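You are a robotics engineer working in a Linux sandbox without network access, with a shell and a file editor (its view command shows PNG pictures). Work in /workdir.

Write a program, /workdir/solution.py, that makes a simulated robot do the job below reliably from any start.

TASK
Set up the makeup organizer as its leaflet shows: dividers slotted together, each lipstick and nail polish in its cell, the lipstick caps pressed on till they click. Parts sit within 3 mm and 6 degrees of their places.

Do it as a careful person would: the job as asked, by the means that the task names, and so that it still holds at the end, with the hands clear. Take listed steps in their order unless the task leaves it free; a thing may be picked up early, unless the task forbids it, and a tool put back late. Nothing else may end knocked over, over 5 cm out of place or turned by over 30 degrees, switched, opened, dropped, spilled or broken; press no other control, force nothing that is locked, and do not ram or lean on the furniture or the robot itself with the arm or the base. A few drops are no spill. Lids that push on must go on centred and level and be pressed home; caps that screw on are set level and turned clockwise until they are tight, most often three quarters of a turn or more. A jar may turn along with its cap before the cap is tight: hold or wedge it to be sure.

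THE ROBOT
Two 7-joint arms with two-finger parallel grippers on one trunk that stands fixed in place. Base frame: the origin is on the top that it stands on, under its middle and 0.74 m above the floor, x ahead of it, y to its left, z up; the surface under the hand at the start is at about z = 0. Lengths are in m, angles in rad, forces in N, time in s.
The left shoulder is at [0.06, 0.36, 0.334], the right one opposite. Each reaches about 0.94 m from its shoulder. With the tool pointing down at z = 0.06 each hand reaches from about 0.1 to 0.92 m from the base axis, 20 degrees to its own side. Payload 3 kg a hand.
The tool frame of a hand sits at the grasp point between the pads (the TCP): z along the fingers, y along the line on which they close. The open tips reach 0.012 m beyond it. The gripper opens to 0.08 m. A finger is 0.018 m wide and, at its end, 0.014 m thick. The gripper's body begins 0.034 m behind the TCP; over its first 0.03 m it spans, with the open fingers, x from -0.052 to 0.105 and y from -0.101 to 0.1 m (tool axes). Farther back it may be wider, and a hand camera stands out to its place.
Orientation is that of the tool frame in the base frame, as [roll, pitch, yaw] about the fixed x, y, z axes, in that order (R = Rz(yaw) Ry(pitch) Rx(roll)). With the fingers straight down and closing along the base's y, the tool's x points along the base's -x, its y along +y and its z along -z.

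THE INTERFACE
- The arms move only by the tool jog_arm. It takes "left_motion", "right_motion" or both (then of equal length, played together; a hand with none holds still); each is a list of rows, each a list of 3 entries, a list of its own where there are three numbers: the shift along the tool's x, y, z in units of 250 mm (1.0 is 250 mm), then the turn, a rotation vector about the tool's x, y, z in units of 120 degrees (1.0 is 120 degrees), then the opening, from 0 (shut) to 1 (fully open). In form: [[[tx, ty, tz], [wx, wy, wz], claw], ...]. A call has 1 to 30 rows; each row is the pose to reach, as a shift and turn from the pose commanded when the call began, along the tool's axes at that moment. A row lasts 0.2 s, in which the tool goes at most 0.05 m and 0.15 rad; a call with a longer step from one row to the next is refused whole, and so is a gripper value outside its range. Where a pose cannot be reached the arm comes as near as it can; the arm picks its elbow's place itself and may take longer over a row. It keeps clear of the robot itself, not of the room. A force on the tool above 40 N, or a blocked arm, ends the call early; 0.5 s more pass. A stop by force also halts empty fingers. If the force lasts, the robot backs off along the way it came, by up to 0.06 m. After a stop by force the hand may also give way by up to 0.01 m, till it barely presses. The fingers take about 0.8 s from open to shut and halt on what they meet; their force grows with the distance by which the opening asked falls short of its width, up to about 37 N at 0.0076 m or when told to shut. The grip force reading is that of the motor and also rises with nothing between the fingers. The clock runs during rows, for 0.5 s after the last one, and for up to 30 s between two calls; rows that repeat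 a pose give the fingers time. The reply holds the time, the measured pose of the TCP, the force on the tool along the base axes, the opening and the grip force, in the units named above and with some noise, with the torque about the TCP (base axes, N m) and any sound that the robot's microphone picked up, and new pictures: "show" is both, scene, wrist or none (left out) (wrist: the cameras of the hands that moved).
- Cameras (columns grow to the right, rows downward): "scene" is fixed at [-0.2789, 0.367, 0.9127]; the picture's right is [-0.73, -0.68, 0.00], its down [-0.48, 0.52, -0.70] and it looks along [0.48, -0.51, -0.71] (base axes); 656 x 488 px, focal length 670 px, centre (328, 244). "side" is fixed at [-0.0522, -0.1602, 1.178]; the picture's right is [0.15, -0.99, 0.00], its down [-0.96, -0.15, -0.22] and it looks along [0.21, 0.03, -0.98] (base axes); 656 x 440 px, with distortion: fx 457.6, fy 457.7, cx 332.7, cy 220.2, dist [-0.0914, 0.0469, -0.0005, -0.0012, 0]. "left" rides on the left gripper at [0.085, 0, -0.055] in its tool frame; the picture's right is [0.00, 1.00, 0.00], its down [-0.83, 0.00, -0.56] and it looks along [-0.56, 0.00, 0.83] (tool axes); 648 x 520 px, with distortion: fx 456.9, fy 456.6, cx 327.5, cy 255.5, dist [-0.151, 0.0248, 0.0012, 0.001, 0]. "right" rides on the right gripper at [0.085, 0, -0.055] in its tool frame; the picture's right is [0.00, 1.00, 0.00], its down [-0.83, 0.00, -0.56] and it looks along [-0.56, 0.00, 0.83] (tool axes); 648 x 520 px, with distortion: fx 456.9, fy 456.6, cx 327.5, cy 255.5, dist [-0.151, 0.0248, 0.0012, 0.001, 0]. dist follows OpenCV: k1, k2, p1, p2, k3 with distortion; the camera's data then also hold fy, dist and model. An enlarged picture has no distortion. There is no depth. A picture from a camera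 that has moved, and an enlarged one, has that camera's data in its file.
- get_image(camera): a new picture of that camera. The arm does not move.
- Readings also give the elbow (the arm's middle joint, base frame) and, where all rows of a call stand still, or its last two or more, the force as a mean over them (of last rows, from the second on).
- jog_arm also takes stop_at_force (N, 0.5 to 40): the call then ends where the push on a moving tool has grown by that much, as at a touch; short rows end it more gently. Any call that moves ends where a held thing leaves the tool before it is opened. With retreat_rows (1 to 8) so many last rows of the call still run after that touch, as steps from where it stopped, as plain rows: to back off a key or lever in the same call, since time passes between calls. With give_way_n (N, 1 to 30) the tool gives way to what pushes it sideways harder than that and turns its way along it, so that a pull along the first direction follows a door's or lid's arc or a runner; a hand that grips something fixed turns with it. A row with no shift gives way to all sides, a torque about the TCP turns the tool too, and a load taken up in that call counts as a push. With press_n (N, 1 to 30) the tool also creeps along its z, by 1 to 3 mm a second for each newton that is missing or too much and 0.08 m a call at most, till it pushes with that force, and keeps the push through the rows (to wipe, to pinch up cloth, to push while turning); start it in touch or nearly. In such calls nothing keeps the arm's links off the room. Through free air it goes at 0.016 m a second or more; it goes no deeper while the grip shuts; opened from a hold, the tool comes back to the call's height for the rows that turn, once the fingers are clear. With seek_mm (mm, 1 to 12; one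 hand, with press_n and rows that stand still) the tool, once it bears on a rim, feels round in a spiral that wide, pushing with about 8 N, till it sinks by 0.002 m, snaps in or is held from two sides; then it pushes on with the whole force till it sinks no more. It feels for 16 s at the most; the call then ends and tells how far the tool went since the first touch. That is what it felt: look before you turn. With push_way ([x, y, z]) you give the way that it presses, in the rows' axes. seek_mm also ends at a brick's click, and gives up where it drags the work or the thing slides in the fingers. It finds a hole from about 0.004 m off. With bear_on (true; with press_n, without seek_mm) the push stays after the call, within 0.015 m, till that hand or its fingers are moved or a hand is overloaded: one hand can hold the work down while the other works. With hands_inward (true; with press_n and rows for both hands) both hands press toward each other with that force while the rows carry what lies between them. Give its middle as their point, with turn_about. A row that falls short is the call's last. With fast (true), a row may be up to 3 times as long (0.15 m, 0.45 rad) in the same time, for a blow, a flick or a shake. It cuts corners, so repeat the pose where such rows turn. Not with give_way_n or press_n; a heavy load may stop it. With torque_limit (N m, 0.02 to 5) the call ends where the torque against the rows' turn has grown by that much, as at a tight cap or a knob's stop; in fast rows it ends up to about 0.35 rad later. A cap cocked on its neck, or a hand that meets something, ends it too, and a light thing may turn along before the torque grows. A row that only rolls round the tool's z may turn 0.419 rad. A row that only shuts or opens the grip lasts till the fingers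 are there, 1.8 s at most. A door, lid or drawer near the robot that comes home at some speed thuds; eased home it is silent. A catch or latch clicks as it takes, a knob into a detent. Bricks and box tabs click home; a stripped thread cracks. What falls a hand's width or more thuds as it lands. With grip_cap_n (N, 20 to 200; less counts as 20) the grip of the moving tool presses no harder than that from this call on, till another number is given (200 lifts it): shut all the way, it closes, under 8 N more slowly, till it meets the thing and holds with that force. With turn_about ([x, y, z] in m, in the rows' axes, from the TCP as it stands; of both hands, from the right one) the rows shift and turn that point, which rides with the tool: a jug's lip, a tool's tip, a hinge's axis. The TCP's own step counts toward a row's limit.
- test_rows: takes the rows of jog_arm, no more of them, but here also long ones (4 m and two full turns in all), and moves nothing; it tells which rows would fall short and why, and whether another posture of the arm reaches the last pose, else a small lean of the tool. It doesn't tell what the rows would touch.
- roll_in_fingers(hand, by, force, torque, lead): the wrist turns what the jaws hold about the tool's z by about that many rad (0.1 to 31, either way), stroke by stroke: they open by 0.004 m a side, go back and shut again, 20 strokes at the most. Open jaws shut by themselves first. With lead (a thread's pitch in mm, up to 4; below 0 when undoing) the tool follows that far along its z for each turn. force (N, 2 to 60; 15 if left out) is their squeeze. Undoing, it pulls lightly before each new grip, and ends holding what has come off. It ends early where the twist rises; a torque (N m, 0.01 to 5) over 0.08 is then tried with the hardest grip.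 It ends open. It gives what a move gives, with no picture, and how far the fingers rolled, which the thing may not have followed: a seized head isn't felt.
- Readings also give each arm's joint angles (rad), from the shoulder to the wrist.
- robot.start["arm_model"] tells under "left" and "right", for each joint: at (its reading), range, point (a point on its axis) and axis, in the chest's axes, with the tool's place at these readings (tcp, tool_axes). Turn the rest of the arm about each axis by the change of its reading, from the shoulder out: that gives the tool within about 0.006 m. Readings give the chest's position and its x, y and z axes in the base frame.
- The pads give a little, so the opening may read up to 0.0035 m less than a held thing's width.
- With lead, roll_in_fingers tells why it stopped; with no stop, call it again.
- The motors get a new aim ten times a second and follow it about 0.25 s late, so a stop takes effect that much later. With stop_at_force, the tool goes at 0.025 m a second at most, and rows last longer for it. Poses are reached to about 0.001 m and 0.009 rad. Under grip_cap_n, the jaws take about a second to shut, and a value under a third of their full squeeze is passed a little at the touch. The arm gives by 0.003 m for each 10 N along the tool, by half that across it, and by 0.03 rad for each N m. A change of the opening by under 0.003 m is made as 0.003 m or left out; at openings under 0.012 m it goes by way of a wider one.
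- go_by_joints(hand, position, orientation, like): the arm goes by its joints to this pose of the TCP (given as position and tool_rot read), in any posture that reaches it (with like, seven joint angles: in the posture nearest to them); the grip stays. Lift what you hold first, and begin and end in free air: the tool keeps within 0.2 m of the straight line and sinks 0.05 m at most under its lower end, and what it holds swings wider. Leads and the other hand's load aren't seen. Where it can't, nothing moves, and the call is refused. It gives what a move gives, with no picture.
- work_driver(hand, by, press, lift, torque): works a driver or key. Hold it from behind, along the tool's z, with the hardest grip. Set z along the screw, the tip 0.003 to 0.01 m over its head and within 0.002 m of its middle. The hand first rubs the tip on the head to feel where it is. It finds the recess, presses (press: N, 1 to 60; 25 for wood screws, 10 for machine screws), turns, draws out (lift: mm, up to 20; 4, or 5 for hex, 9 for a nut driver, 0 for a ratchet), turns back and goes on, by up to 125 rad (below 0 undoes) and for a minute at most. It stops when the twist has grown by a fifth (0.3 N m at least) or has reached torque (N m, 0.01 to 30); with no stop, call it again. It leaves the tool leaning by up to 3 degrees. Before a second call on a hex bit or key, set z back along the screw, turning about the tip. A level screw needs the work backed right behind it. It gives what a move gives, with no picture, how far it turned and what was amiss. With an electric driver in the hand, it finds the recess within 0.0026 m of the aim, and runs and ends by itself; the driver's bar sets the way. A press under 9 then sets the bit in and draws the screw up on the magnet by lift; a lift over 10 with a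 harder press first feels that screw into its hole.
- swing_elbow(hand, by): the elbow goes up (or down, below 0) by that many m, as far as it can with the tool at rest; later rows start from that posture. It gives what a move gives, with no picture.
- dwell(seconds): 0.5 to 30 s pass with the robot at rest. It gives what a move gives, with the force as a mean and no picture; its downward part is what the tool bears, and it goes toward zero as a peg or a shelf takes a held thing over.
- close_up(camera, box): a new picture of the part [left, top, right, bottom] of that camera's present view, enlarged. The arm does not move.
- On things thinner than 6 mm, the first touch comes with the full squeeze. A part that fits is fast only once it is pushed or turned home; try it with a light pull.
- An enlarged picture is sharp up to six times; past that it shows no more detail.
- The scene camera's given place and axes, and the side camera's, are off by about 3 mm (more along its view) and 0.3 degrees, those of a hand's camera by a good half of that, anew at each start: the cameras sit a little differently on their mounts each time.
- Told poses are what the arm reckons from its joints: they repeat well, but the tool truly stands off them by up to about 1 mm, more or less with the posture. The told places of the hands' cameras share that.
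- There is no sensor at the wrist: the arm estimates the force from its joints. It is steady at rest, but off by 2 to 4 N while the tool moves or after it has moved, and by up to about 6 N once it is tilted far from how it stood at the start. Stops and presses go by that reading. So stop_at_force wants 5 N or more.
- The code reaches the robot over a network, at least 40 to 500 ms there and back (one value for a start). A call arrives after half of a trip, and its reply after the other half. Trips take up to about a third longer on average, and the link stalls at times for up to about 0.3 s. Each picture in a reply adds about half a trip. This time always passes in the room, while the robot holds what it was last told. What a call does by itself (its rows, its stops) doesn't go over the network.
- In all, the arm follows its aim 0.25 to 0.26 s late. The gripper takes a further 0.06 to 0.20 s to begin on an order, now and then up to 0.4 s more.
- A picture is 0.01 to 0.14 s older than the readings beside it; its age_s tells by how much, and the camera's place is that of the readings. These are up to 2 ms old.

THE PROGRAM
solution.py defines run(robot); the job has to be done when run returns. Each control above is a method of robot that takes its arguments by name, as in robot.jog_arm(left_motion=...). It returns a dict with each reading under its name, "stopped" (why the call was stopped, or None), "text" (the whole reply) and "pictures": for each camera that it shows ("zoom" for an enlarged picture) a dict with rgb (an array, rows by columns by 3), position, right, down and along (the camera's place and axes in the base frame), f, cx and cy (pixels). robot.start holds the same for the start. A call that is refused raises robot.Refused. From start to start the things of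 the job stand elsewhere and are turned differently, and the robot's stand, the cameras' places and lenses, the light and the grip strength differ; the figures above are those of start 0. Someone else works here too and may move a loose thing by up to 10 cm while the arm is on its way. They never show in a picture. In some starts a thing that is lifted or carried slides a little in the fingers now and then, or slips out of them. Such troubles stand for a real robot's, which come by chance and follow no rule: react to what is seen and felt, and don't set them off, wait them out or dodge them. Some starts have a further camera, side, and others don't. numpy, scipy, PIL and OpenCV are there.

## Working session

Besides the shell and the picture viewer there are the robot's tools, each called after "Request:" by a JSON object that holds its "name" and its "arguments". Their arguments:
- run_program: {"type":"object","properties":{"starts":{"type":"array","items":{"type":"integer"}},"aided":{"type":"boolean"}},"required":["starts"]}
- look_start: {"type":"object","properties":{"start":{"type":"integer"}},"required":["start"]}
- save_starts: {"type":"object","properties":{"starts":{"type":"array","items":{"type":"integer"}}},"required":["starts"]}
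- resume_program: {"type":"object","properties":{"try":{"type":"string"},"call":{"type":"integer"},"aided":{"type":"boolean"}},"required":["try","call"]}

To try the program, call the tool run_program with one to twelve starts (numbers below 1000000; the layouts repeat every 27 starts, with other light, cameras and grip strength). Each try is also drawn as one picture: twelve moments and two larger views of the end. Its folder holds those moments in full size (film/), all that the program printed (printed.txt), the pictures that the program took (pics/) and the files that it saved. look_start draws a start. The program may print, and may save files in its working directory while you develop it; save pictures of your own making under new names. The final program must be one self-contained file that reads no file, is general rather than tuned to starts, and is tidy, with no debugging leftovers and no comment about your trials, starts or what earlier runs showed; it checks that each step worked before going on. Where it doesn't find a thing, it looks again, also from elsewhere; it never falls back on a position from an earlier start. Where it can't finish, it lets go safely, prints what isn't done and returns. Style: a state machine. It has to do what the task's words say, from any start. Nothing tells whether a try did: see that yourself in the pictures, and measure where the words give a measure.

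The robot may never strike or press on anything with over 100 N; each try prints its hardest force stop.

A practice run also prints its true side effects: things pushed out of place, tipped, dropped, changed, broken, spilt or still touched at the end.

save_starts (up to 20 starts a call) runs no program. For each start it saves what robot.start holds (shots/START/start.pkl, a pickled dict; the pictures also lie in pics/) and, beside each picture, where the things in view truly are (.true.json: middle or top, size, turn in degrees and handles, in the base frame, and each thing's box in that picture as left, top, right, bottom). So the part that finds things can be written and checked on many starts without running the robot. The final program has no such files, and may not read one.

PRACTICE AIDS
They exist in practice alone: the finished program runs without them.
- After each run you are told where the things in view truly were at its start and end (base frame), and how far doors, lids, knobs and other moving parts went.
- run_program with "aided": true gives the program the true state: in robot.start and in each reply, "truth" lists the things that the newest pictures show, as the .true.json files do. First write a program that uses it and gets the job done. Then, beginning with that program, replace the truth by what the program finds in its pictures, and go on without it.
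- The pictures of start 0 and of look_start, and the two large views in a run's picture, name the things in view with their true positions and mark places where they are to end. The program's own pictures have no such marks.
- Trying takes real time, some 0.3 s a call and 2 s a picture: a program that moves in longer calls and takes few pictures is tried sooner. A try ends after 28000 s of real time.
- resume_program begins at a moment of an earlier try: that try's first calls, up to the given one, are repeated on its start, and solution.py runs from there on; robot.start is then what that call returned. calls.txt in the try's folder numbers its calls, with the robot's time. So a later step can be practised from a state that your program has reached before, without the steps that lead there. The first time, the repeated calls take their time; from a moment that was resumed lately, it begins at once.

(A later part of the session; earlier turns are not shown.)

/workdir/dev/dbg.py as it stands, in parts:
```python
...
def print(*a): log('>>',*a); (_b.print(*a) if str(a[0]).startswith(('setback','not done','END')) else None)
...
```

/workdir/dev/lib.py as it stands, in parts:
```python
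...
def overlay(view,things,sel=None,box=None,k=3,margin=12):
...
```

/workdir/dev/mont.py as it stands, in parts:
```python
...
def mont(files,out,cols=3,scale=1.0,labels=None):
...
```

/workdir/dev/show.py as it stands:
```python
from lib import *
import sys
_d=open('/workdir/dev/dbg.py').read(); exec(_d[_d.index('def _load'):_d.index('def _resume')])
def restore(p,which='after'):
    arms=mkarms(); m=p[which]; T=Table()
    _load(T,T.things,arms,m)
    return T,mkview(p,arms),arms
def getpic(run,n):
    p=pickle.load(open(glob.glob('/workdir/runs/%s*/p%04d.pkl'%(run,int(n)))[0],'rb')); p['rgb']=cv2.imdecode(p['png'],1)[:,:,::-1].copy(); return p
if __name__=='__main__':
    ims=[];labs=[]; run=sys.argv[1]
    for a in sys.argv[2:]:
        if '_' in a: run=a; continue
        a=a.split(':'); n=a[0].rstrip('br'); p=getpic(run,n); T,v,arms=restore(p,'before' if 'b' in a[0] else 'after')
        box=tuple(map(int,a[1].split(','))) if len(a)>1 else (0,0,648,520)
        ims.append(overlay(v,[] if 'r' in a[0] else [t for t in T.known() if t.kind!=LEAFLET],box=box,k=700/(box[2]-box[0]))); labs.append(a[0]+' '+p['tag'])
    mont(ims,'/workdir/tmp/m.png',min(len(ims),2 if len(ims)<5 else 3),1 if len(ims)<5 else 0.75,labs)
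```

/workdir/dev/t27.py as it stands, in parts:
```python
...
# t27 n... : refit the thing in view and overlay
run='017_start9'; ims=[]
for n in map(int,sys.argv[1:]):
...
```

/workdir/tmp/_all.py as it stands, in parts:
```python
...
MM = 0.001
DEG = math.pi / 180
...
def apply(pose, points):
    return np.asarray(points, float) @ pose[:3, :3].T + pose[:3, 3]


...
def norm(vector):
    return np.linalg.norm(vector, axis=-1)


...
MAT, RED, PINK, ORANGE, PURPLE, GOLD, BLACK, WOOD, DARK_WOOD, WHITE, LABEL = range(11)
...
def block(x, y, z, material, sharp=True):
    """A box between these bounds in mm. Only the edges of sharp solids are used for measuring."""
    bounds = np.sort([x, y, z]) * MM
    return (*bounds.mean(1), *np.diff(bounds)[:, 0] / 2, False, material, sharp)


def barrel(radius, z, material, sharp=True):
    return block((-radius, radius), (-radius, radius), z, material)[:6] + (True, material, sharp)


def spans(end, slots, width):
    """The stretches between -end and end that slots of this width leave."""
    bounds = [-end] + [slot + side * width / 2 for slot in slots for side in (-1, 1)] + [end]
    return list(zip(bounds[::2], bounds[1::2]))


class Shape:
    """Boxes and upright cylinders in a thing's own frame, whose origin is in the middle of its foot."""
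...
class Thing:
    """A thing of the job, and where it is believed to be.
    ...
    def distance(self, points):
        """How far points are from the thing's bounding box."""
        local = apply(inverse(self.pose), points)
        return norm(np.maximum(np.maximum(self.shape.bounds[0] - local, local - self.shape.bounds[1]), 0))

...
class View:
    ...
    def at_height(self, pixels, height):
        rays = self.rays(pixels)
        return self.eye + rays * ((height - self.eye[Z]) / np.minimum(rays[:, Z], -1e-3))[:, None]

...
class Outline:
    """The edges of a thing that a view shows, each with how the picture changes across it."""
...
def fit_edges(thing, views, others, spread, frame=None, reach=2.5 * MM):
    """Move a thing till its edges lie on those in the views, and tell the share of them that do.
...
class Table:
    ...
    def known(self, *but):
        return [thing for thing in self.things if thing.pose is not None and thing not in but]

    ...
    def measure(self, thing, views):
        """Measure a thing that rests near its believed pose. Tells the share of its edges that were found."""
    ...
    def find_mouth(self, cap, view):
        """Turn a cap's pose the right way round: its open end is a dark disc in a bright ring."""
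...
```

View /workdir/tmp/m.png

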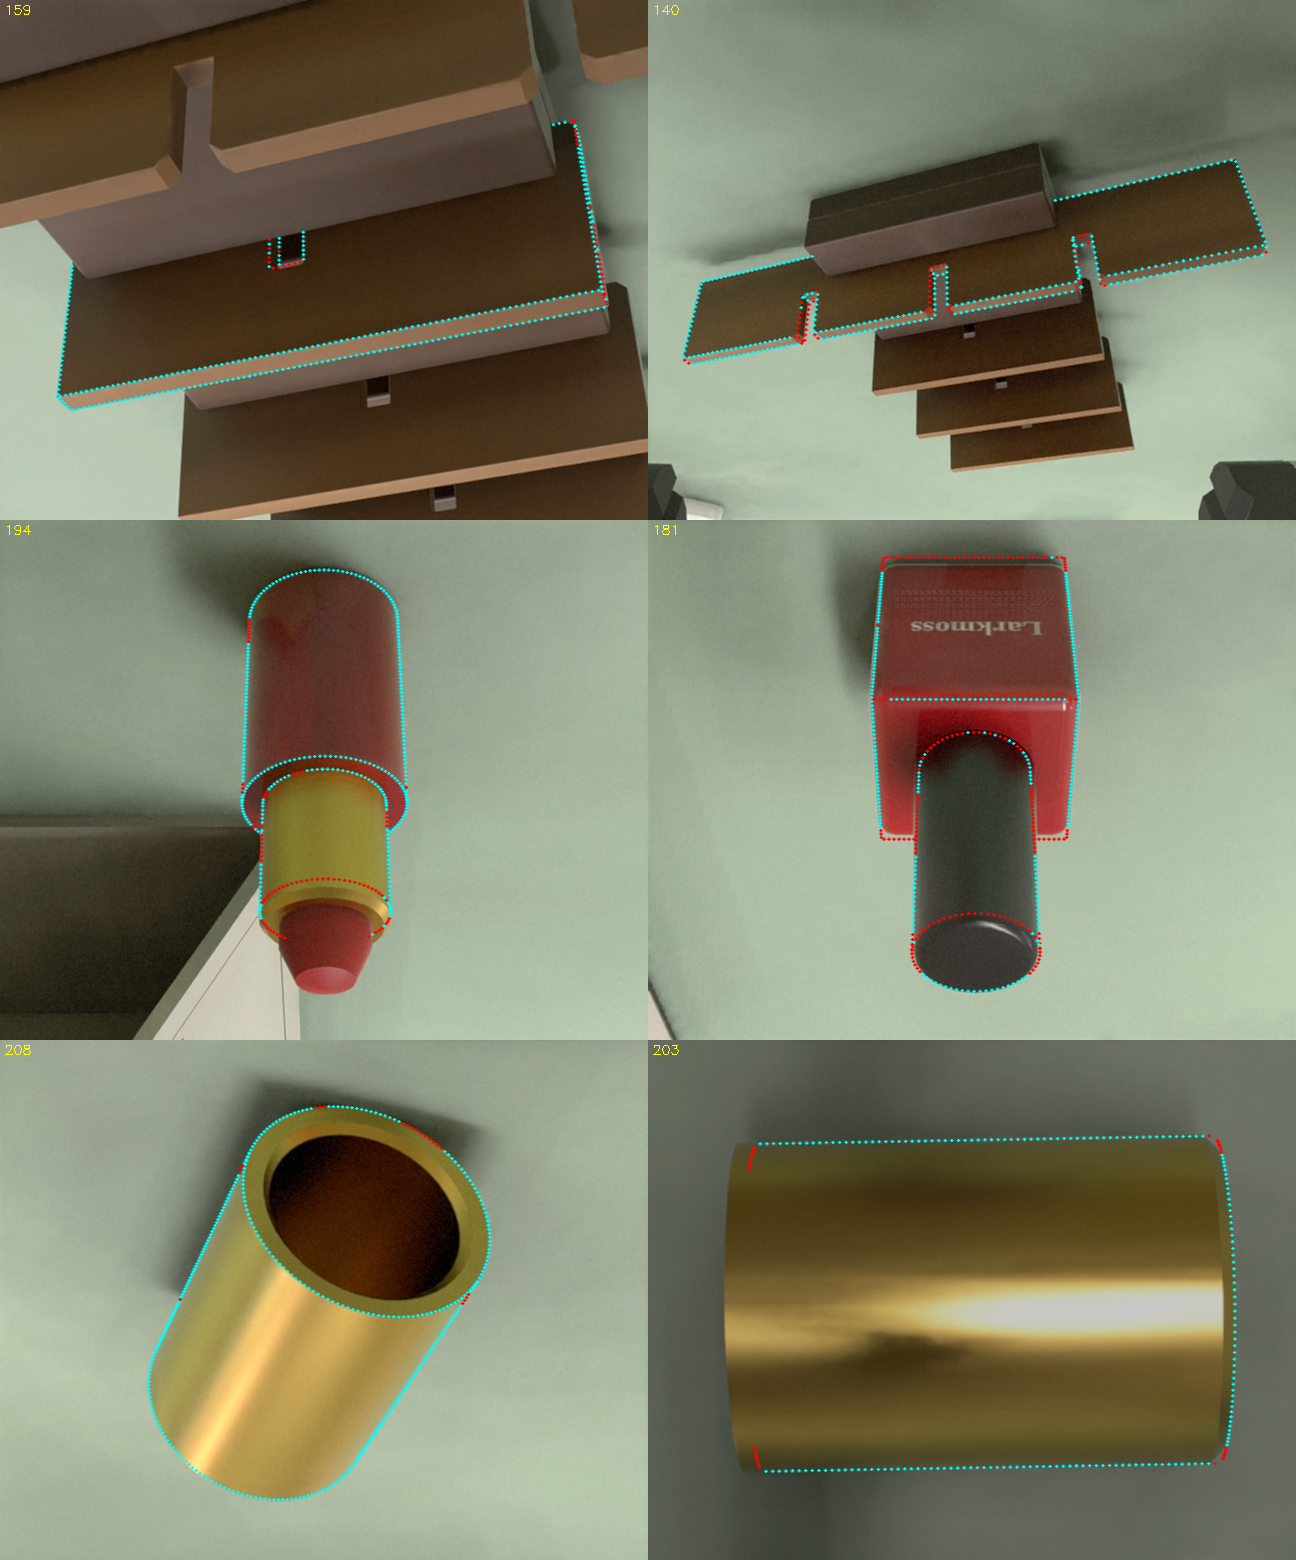

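```bash
cd /workdir/dev; cat > t28.py <<'E'
from t20 import *
run='017_start9'
def cap(r,L,c,cr): return [barrel(r,(0,L-c),GOLD),barrel(r-cr,(L-c,L),GOLD)]
def lip(r,h,rs,hs,c,rb,top): return [barrel(r,(0,h),RED),barrel(rs,(h,hs-c),GOLD),barrel(rs-c,(hs-c,hs),GOLD),barrel(rb,(hs,hs+3),RED,False),barrel(top,(hs+3,65),RED,False)]
def pol(w,h,c,r,H,c2): return [block((-w,w),(-w+c,w-c),(c,h-c),RED),block((-w+c,w-c),(-w,w),(c,h-c),RED),block((-w+c,w-c),(-w+c,w-c),(0,h),RED),barrel(r,(h,H-c2),BLACK),barrel(r-c2,(H-c2,H),BLACK)]
def sho(L,t,n,d,c): return [block((-L,L),(-t,t),(d,28),WOOD)]+[block(x,(-t,t),(c,d),WOOD) for x in spans(L,(-4,),n)]+[block(x,(-t,t),(0,c),WOOD) for x in spans(L-c,(-4,),n+2*c)]
def lon(L,t,n,d,c): return [block((-L+c,L-c),(-t,t),(0,c),WOOD),block((-L,L),(-t,t),(c,d),WOOD)]+[block(x,(-t,t),(d,28-c),WOOD) for x in spans(L,(-40,0,40),n)]+[block(x,(-t,t),(28-c,28),WOOD) for x in spans(L-c,(-40,0,40),n+2*c)]
JOBS=dict(cap=(cap,[12,34,0.9,0.9],[203,208,211]),lip=(lip,[12,36,9,56,1,6.5,5],[186,190,194]),pol=(pol,[15.4,36.5,0.7,8.6,72,0.6],[169,173,181]),sho=(sho,[37.4,2,5.6,14.3,1.2],[148,155,159]),lon=(lon,[81.4,2,5.6,13.7,1.2],[128,136,140]))
def score(th,vs,fit=True):
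    tot=0
    for v,T,pose in vs:
        oth=[o for o in T.known() if o.kind!=th.kind or norm(o.middle-apply(pose[0],th.shape.middle))>0.01]
        th.pose=pose[0]
        if fit: fit_edges(th,[v],oth,(3*MM,3*MM,0.3*MM,0.2*DEG,0.2*DEG,2*DEG),reach=0.5*MM); pose[0]=th.pose
        o=Outline(th,v,oth,3); tot+=np.mean((o.strength*np.exp(-0.5*(o.offsets/0.8)**2)).max(1))
    return tot/len(vs)
ims=[]
for name in sys.argv[1:]:
    f,x,ns=JOBS[name]; x=np.array(x,float); vs=[]
    for n in ns:
        p=getpic(run,n); T,v,arms=restore(p); c=v.at_height(v.size[None]/2,0.02)[0]; t=min(T.known(T.leaflet,T.rack),key=lambda t:t.distance(c))
        th=Thing(t.kind,t.colour); th.shape=Shape(f(*x)); th.pose=t.pose
        if name=='cap':
            if n==203: pp=getpic(run,208); T2,v2,_=restore(pp); t2=min(T2.known(),key=lambda o:norm(o.middle-t.middle)); T2.measure(t2,[v2]); T2.find_mouth(t2,v2); P=t2.pose
            th.pose=P
        for r in (3*MM,1*MM): fit_edges(th,[v],T.known(t),(3*MM,3*MM,0.3*MM,0.2*DEG,0.2*DEG,2*DEG),reach=r)
        vs.append((v,T,[th.pose]))
    def ev(x): th.shape=Shape(f(*x)); return score(th,vs)
    best=ev(x)
    for step in (0.4,0.2,0.1,0.05):
        for i in range(len(x)):
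            for s in (1,-1):
                while True:
                    y=x.copy(); y[i]+=s*step
                    e=ev(y) if y[i]>0.2 else 0
                    if e>best+1e-3: best,x=e,y
                    else: break
    ev(x); print(name,x,'%.2f'%best,[round(p[0][2,3]*1e3,2) for _,_,p in vs])
    for v,T,pose in vs:
        th.pose=pose[0]; v.rgb=(255*(v.rgb/255.)**0.7); ims.append(overlay(v,[th],[th],box=(0,0,648,520),k=1))
mont(ims,'/workdir/tmp/m.png',3,0.8,['']*len(ims))
E
time python3 t28.py cap lip pol
```

```text
cap [12.  34.8  0.9  0.9] 0.76 [np.float64(11.13), np.float64(12.21), np.float64(11.62)]
lip [11.95 35.7   9.   55.95  1.05  6.1   5.  ] 0.79 [np.float64(0.83), np.float64(0.52), np.float64(0.05)]
pol [15.8  34.75  1.1   8.6  71.2   0.6 ] 0.67 [np.float64(-0.21), np.float64(-1.8), np.float64(-0.06)]
real	0m10.062s
user	0m10.187s
sys	0m0.080s
```

View /workdir/tmp/m.png

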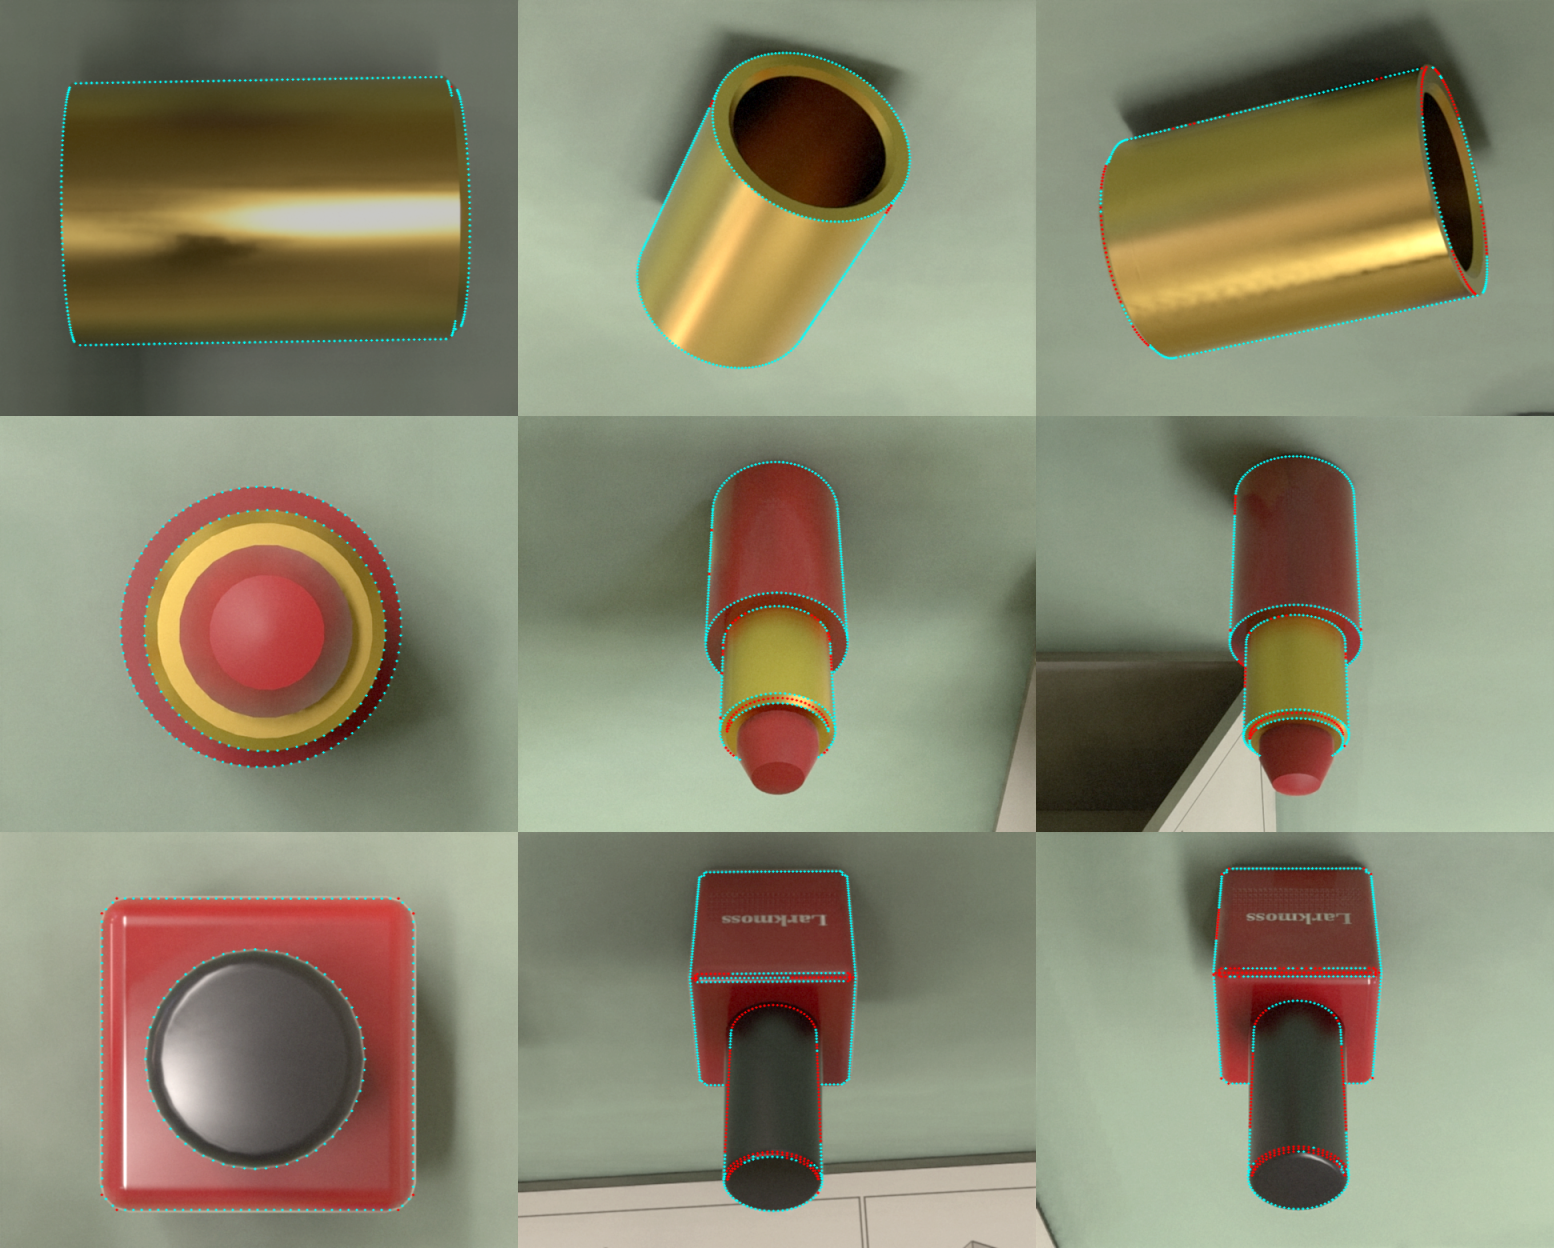

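```bash
cd /workdir/dev && wc -l src/*.py dbg.py && cat src/a_geom.py src/d_things.py
```

```text
   109 src/a_geom.py
   352 src/b_arm.py
   125 src/c_drive.py
   269 src/d_things.py
   298 src/e_see.py
   228 src/f_find.py
   259 src/g_plan.py
   349 src/h_job.py
   121 dbg.py
  2110 total
"""Set up the makeup organizer: dividers, lipsticks, caps, nail polishes.

Lengths are in metres and angles in radians. A pose is a 4 x 4 matrix in the base frame.
"""
import collections
import functools
import itertools
import math

import cv2
import numpy as np
from scipy.spatial.transform import Rotation

MM = 0.001
DEG = math.pi / 180
X, Y, Z = 0, 1, 2
CIRCLE = np.radians(np.arange(0, 360, 15))


class Setback(Exception):
    """A step did not work; the job looks again and decides anew."""


# ---------------------------------------------------------------- geometry

def rot(axis, angle):
    """Rotation matrices about a coordinate axis, for one angle or an array of them."""
    angle = np.asarray(angle, float)
    cos, sin = np.cos(angle), np.sin(angle)
    i, j = (axis + 1) % 3, (axis + 2) % 3
    matrix = np.zeros(angle.shape + (3, 3))
    matrix[..., axis, axis] = 1
    matrix[..., i, i] = matrix[..., j, j] = cos
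    matrix[..., j, i], matrix[..., i, j] = sin, -sin
    return matrix


def make_pose(position=(0, 0, 0), rotation=np.eye(3)):
    pose = np.eye(4)
    pose[:3, :3], pose[:3, 3] = rotation, position
    return pose


def shift(x=0.0, y=0.0, z=0.0):
    return make_pose((x, y, z))


def turn(axis, angle):
    return make_pose(rotation=rot(axis, angle))


def inverse(pose):
    return make_pose(-pose[:3, :3].T @ pose[:3, 3], pose[:3, :3].T)


def apply(pose, points):
    return np.asarray(points, float) @ pose[:3, :3].T + pose[:3, 3]


def twist_pose(twist):
    """The pose for a shift and a rotation vector, given as six numbers."""
    return make_pose(twist[:3], Rotation.from_rotvec(twist[3:]).as_matrix())


def twist_between(start, end):
    """The shift and rotation vector from one pose to another, in the axes of the first."""
    step = inverse(start) @ end
    return np.concatenate([step[:3, 3], Rotation.from_matrix(step[:3, :3]).as_rotvec()])


def adjoint(pose):
    """The matrix that takes a small twist from a pose's own axes to those in which the pose is given."""
    rotation = pose[:3, :3]
    return np.block([[rotation, np.cross(pose[:3, 3], rotation.T).T], [np.zeros((3, 3)), rotation]])


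def above(pose, height):
    return shift(z=height) @ pose


def line_between(start, end, step=0.02):
    """Poses along a straight move, without its start."""
    twist = twist_between(start, end)
    count = max(1, math.ceil(max(norm(twist[:3]), 0.1 * norm(twist[3:])) / step))
    return [start @ twist_pose(twist * k / count) for k in range(1, count + 1)]


def norm(vector):
    return np.linalg.norm(vector, axis=-1)


def unit(vector):
    vector = np.asarray(vector, float)
    return vector / np.maximum(norm(vector), 1e-12)[..., None]


def wrap(angle, period=2 * math.pi):
    return (angle + period / 2) % period - period / 2


def heading(vector):
    return math.atan2(vector[Y], vector[X])


def flat_distance(pose, other):
    return norm(pose[:2, 3] - other[:2, 3])


TOOL_DOWN = turn(Y, math.pi)


# ---------------------------------------------------------------- the things and their shapes

MAT, RED, PINK, ORANGE, PURPLE, GOLD, BLACK, WOOD, DARK_WOOD, WHITE, LABEL = range(11)
COLOURS = {RED: "red", PINK: "pink", ORANGE: "orange", PURPLE: "purple"}
LIPSTICK, CAPPED, POLISH, CAP = "lipstick", "capped lipstick", "nail polish", "lipstick cap"
LONG, SHORT, TRAY, RACK, LEAFLET = "long divider", "short divider", "tray", "rack", "leaflet"
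SEAT = {TRAY: 10.3 * MM, RACK: 8 * MM}


def block(x, y, z, material, sharp=True):
    """A box between these bounds in mm. Only the edges of sharp solids are used for measuring."""
    bounds = np.sort([x, y, z]) * MM
    return (*bounds.mean(1), *np.diff(bounds)[:, 0] / 2, False, material, sharp)


def barrel(radius, z, material, sharp=True):
    return block((-radius, radius), (-radius, radius), z, material)[:6] + (True, material, sharp)


def spans(end, slots, width):
    """The stretches between -end and end that slots of this width leave."""
    bounds = [-end] + [slot + side * width / 2 for slot in slots for side in (-1, 1)] + [end]
    return list(zip(bounds[::2], bounds[1::2]))


class Shape:
    """Boxes and upright cylinders in a thing's own frame, whose origin is in the middle of its foot."""

    def __init__(self, solids):
        self.solids = table = np.array(solids, float)
        self.centres, self.halves = table[:, :3], table[:, 3:6]
        self.round, self.materials, self.sharp = table[:, 6] > 0, table[:, 7].astype(int), table[:, 8] > 0
        self.bounds = np.array([(self.centres - self.halves).min(0), (self.centres + self.halves).max(0)])
        self.middle = self.bounds.mean(0)
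        self.radius = norm(self.bounds[1] - self.middle)
        self.spacing = max(5 * MM, self.radius / 15)
        self.skin = self.sample_skin(self.spacing)

    def sample_skin(self, spacing):
        found = []
        for centre, half, is_round in zip(self.centres, self.halves, self.round):
            steps = [np.linspace(-1, 1, math.ceil(2 * h / spacing) + 1) for h in half]
            grid = np.stack(np.meshgrid(*steps), -1).reshape(-1, 3)
            grid = grid[abs(grid).max(1) == 1]
            if is_round:
                grid[:, :2] = unit(grid[:, :2]) * abs(grid[:, :2]).max(1, keepdims=True)
            found.append(centre + grid * half)
        found = np.concatenate(found)
        return found[np.unique(np.round(found / (spacing / 2)), axis=0, return_index=True)[1]]

    def lowest(self, rotation):
        """The height of the shape's lowest point over its origin when it is turned so."""
        reach = self.halves * abs(rotation[Z])
        sideways = np.where(self.round, norm(reach[:, :2]), reach[:, :2].sum(1))
        return (self.centres @ rotation[Z] - sideways - reach[:, Z]).min()

    def cast(self, eye, rays):
        """How far each ray goes till it meets the shape, the solid that it meets, and the axis of that face."""
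        start = eye - self.centres
        rays = np.where(abs(rays) < 1e-9, 1e-9, rays)[:, None]
        middle, reach = -start / rays, self.halves / abs(rays)
        if self.round.any():
            flat, sideways = start[self.round, :2], rays[..., :2]
            square = (sideways ** 2).sum(-1)
            closest = -(flat * sideways).sum(-1) / square
            chord = closest ** 2 - ((flat ** 2).sum(-1) - self.halves[self.round, 0] ** 2) / square
            middle[:, self.round, :2] = closest[..., None]
            reach[:, self.round, :2] = np.sqrt(np.maximum(chord, 0))[..., None]
        near = middle - reach
        enter = near.max(-1)
        enter[(enter >= (middle + reach).min(-1)) | (enter < 0)] = np.inf
        each, solid = np.arange(len(rays)), enter.argmin(1)
        return enter[each, solid], solid, near[each, solid].argmax(-1)

    def edges(self, eye, spacing):
        """Points on the edges and outlines that an eye might see, with the edges' directions."""
        points, directions = [], []

        def add_line(middle, axis, half):
            count = max(1, round(2 * half / spacing))
            along = np.eye(3)[axis]
            points.append(middle + np.outer((np.arange(count) + 0.5) / count * 2 - 1, along) * half)
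            directions.append(np.tile(along, (count, 1)))

        for centre, half, is_round in zip(self.centres[self.sharp], self.halves[self.sharp], self.round[self.sharp]):
            if is_round:
                angles = np.linspace(0, 2 * math.pi, max(8, round(2 * math.pi * half[X] / spacing)), endpoint=False)
                frames = rot(Z, angles)
                for side in (-1, 1):
                    points.append(centre + frames[..., X] * half[X] + (0, 0, side * half[Z]))
                    directions.append(frames[..., Y])
                    offset = (eye - centre)[:2]
                    if norm(offset) > 1.2 * half[X]:
                        angle = heading(offset) + side * math.acos(half[X] / norm(offset))
                        add_line(centre + rot(Z, angle)[:, X] * half[X], Z, half[Z])
            else:
                for axis, first, second in itertools.product(range(3), (-1, 1), (-1, 1)):
                    add_line(centre + np.roll((0, first, second), axis) * half, axis, half[axis])
        return np.concatenate(points), np.concatenate(directions)


def tray_solids():
    """The label is on the front wall, at -y."""
    solids = [block((-82.3, 82.3), (-38.3, 38.3), (0, 10.3), WHITE, False),
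              block((-40, 40), (-44.1, -43), (11.8, 28), LABEL)]
    for side in (-1, 1):
        solids += [block((-87, 87), (side * 38.3, side * 44), (3, 33), WHITE),
                   block((side * 82.3, side * 88), (-38.3, 38.3), (3, 33), WHITE)]
        solids += [block(x, (side * 34.1, side * 38.3), (10.3, 33), WHITE) for x in spans(82.3, (-40, 0, 40), 4.6)]
        solids += [block((side * 78.2, side * 82.3), y, (10.3, 33), WHITE) for y in spans(34.1, (-4,), 4.6)]
    return solids


@functools.lru_cache(maxsize=None)
def shape_of(kind, colour):
    if kind == LIPSTICK:
        return Shape([barrel(12, (0, 36), colour), barrel(9, (36, 54), GOLD), barrel(5.5, (54, 64), colour, False)])
    if kind == CAPPED:
        return Shape([barrel(12, (0, 36), colour), barrel(12, (36, 69.3), GOLD), barrel(11, (69.3, 70), GOLD, False)])
    if kind == POLISH:
        return Shape([block((-15.3, 15.3), (-15.3, 15.3), (0, 36.5), colour), barrel(8.7, (36.5, 71.5), BLACK)])
    if kind == CAP:
        return Shape([barrel(12, (0, 33.3), GOLD), barrel(11, (33.3, 34), GOLD, False)])
    if kind == LONG:
        return Shape([block((-81.3, 81.3), (-2, 2), (0, 14), WOOD)]
                     + [block(x, (-2, 2), (14, 28), WOOD) for x in spans(81.3, (-40, 0, 40), 5)])
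    if kind == SHORT:
        return Shape([block((-37.3, 37.3), (-2, 2), (14, 28), WOOD)]
                     + [block(x, (-2, 2), (0, 14), WOOD) for x in spans(37.3, (-4,), 5)])
    if kind == TRAY:
        return Shape(tray_solids())
    if kind == LEAFLET:
        return Shape([block((0, 3), (-211, 211), (0, 297), WHITE)])
    return Shape([block((-33.7, 33.7), (-77.7, 77.7), (0, 8), DARK_WOOD)]
                 + [block((-33.7, 33.7), y, (8, 18), DARK_WOOD) for y in spans(77.7, (-60, -20, 20, 60), 6)])


class Thing:
    """A thing of the job, and where it is believed to be.

    Its base is what it moves with: the tray, the rack, an arm, or None for the table. Its local pose is
    given in the base's frame, and is None while the thing is lost.
    """

    def __init__(self, kind, colour=None):
        self.colour = colour
        self.become(kind)
        self.base = self.local = self.hold = self.last_seen = None
        self.mouth_known = False

    def become(self, kind):
        self.kind, self.shape = kind, shape_of(kind, self.colour)
        self.name = (COLOURS[self.colour] + " " if self.colour else "") + kind

    @property
    def pose(self):
        if self.base is None or self.local is None:
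            return self.local
        return None if self.base.pose is None else self.base.pose @ self.local

    @pose.setter
    def pose(self, pose):
        self.local = pose if self.base is None else inverse(self.base.pose) @ pose

    def put_on(self, base, pose):
        self.base = base
        self.pose = pose

    def lose(self):
        self.last_seen = self.pose
        self.base = self.local = None

    @property
    def middle(self):
        return apply(self.pose, self.shape.middle)

    @property
    def is_round(self):
        return self.kind in (LIPSTICK, CAPPED, CAP)

    @property
    def is_divider(self):
        return self.kind in (LONG, SHORT)

    @property
    def stands(self):
        return abs(self.pose[Z, Z]) > 0.95

    def spun(self, degrees):
        """The thing's pose, turned about the vertical through its middle."""
        middle = shift(*self.middle)
        return [middle @ turn(Z, angle * DEG) @ inverse(middle) @ self.pose for angle in degrees]

    def resting_poses(self):
        """For each way in which the thing can rest on the table, the usual first: its poses over the origin."""
        standing, lying, flat, circle = np.eye(4), turn(Y, 90 * DEG), turn(X, 90 * DEG), range(0, 360, 15)
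        ways = {LIPSTICK: [(standing, [0]), (lying, circle)], CAPPED: [(standing, [0]), (lying, circle)],
                POLISH: [(standing, circle[:6]), (lying, circle)],
                CAP: [(lying, circle[:12]), (standing, [0])],
                LONG: [(standing, circle[:12]), (flat, circle)],
                SHORT: [(standing, circle), (flat, circle), (inverse(flat), circle)],
                TRAY: [(standing, circle)], RACK: [(standing, circle)]}[self.kind]
        return [[self.set_down(turn(Z, yaw * DEG) @ tilt) for yaw in yaws] for tilt, yaws in ways]

    def set_down(self, orientation):
        rotation = orientation[:3, :3]
        middle = rotation @ self.shape.middle
        return make_pose((-middle[X], -middle[Y], -self.shape.lowest(rotation)), rotation)

    def level(self):
        """Take the last traces of tilt and height out of the pose of a thing that nearly rests on its base."""
        up = self.local[Z, :3]
        axis = abs(up).argmax()
        rest = unit(up * (1, 1, 0)) if self.is_round and axis != Z else np.eye(3)[axis] * np.sign(up[axis])
        if self.kind == LEAFLET or up @ rest < math.cos(5 * DEG):
            return
        middle = shift(*self.shape.middle)
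        local = self.local @ middle @ twist_pose(np.r_[0, 0, 0, np.cross(rest, up)]) @ inverse(middle)
        lift = local[Z, 3] + self.shape.lowest(local[:3, :3]) - (0 if self.base is None else SEAT[self.base.kind])
        if abs(lift) < 2.5 * MM:
            self.local = above(local, -lift)

    def with_riders(self, riders):
        """A stand-in that has the shape of this thing together with those that sit square on it."""
        whole, solids = Thing(self.kind), [self.shape.solids]
        for rider in riders:
            its, rotation = rider.shape.solids.copy(), np.eye(3) if rider.is_round else rider.local[:3, :3]
            its[:, :3], its[:, 3:6] = apply(rider.local, its[:, :3]), its[:, 3:6] @ abs(rotation).T
            solids.append(its)
        whole.shape = Shape(np.concatenate(solids))
        return whole

    def distance(self, points):
        """How far points are from the thing's bounding box."""
        local = apply(inverse(self.pose), points)
        return norm(np.maximum(np.maximum(self.shape.bounds[0] - local, local - self.shape.bounds[1]), 0))

    def balls(self):
        skin = apply(self.pose, self.shape.skin)
        return np.column_stack([skin, np.full(len(skin), max(0.3 * MM, self.shape.spacing - 6.5 * MM))])

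    def gap_to(self, pose, balls):
        shape = self.shape
        return box_gap(np.stack([shape.centres - shape.halves, shape.centres + shape.halves], 1), pose, balls)

    def cast(self, eye, rays):
        """For unit rays in the base frame: the distance to the thing, its material there and the face's axis."""
        depth, material, face = np.full(len(rays), np.inf), np.zeros(len(rays), int), np.zeros(len(rays), int)
        offset = self.middle - eye
        near = offset @ offset - (rays @ offset) ** 2 < self.shape.radius ** 2
        if near.any():
            depth[near], solid, face[near] = self.shape.cast(apply(inverse(self.pose), eye),
                                                             rays[near] @ self.pose[:3, :3])
            material[near] = self.shape.materials[solid]
        return depth, material, face


def cast_all(things, eye, rays):
    """What each ray meets first: the distance, the material and a number for the face."""
    depth = np.where(rays[:, Z] < -1e-6, -(eye[Z] + 2 * MM) / np.minimum(rays[:, Z], -1e-6), 10.0)
    material, face = np.full(len(rays), MAT), np.full(len(rays), -1)
    for index, thing in enumerate(things):
        its_depth, its_material, its_face = thing.cast(eye, rays)
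        nearer = its_depth < depth
        depth[nearer], material[nearer] = its_depth[nearer], its_material[nearer]
        face[nearer] = 3 * index + its_face[nearer]
    return depth, material, face
```

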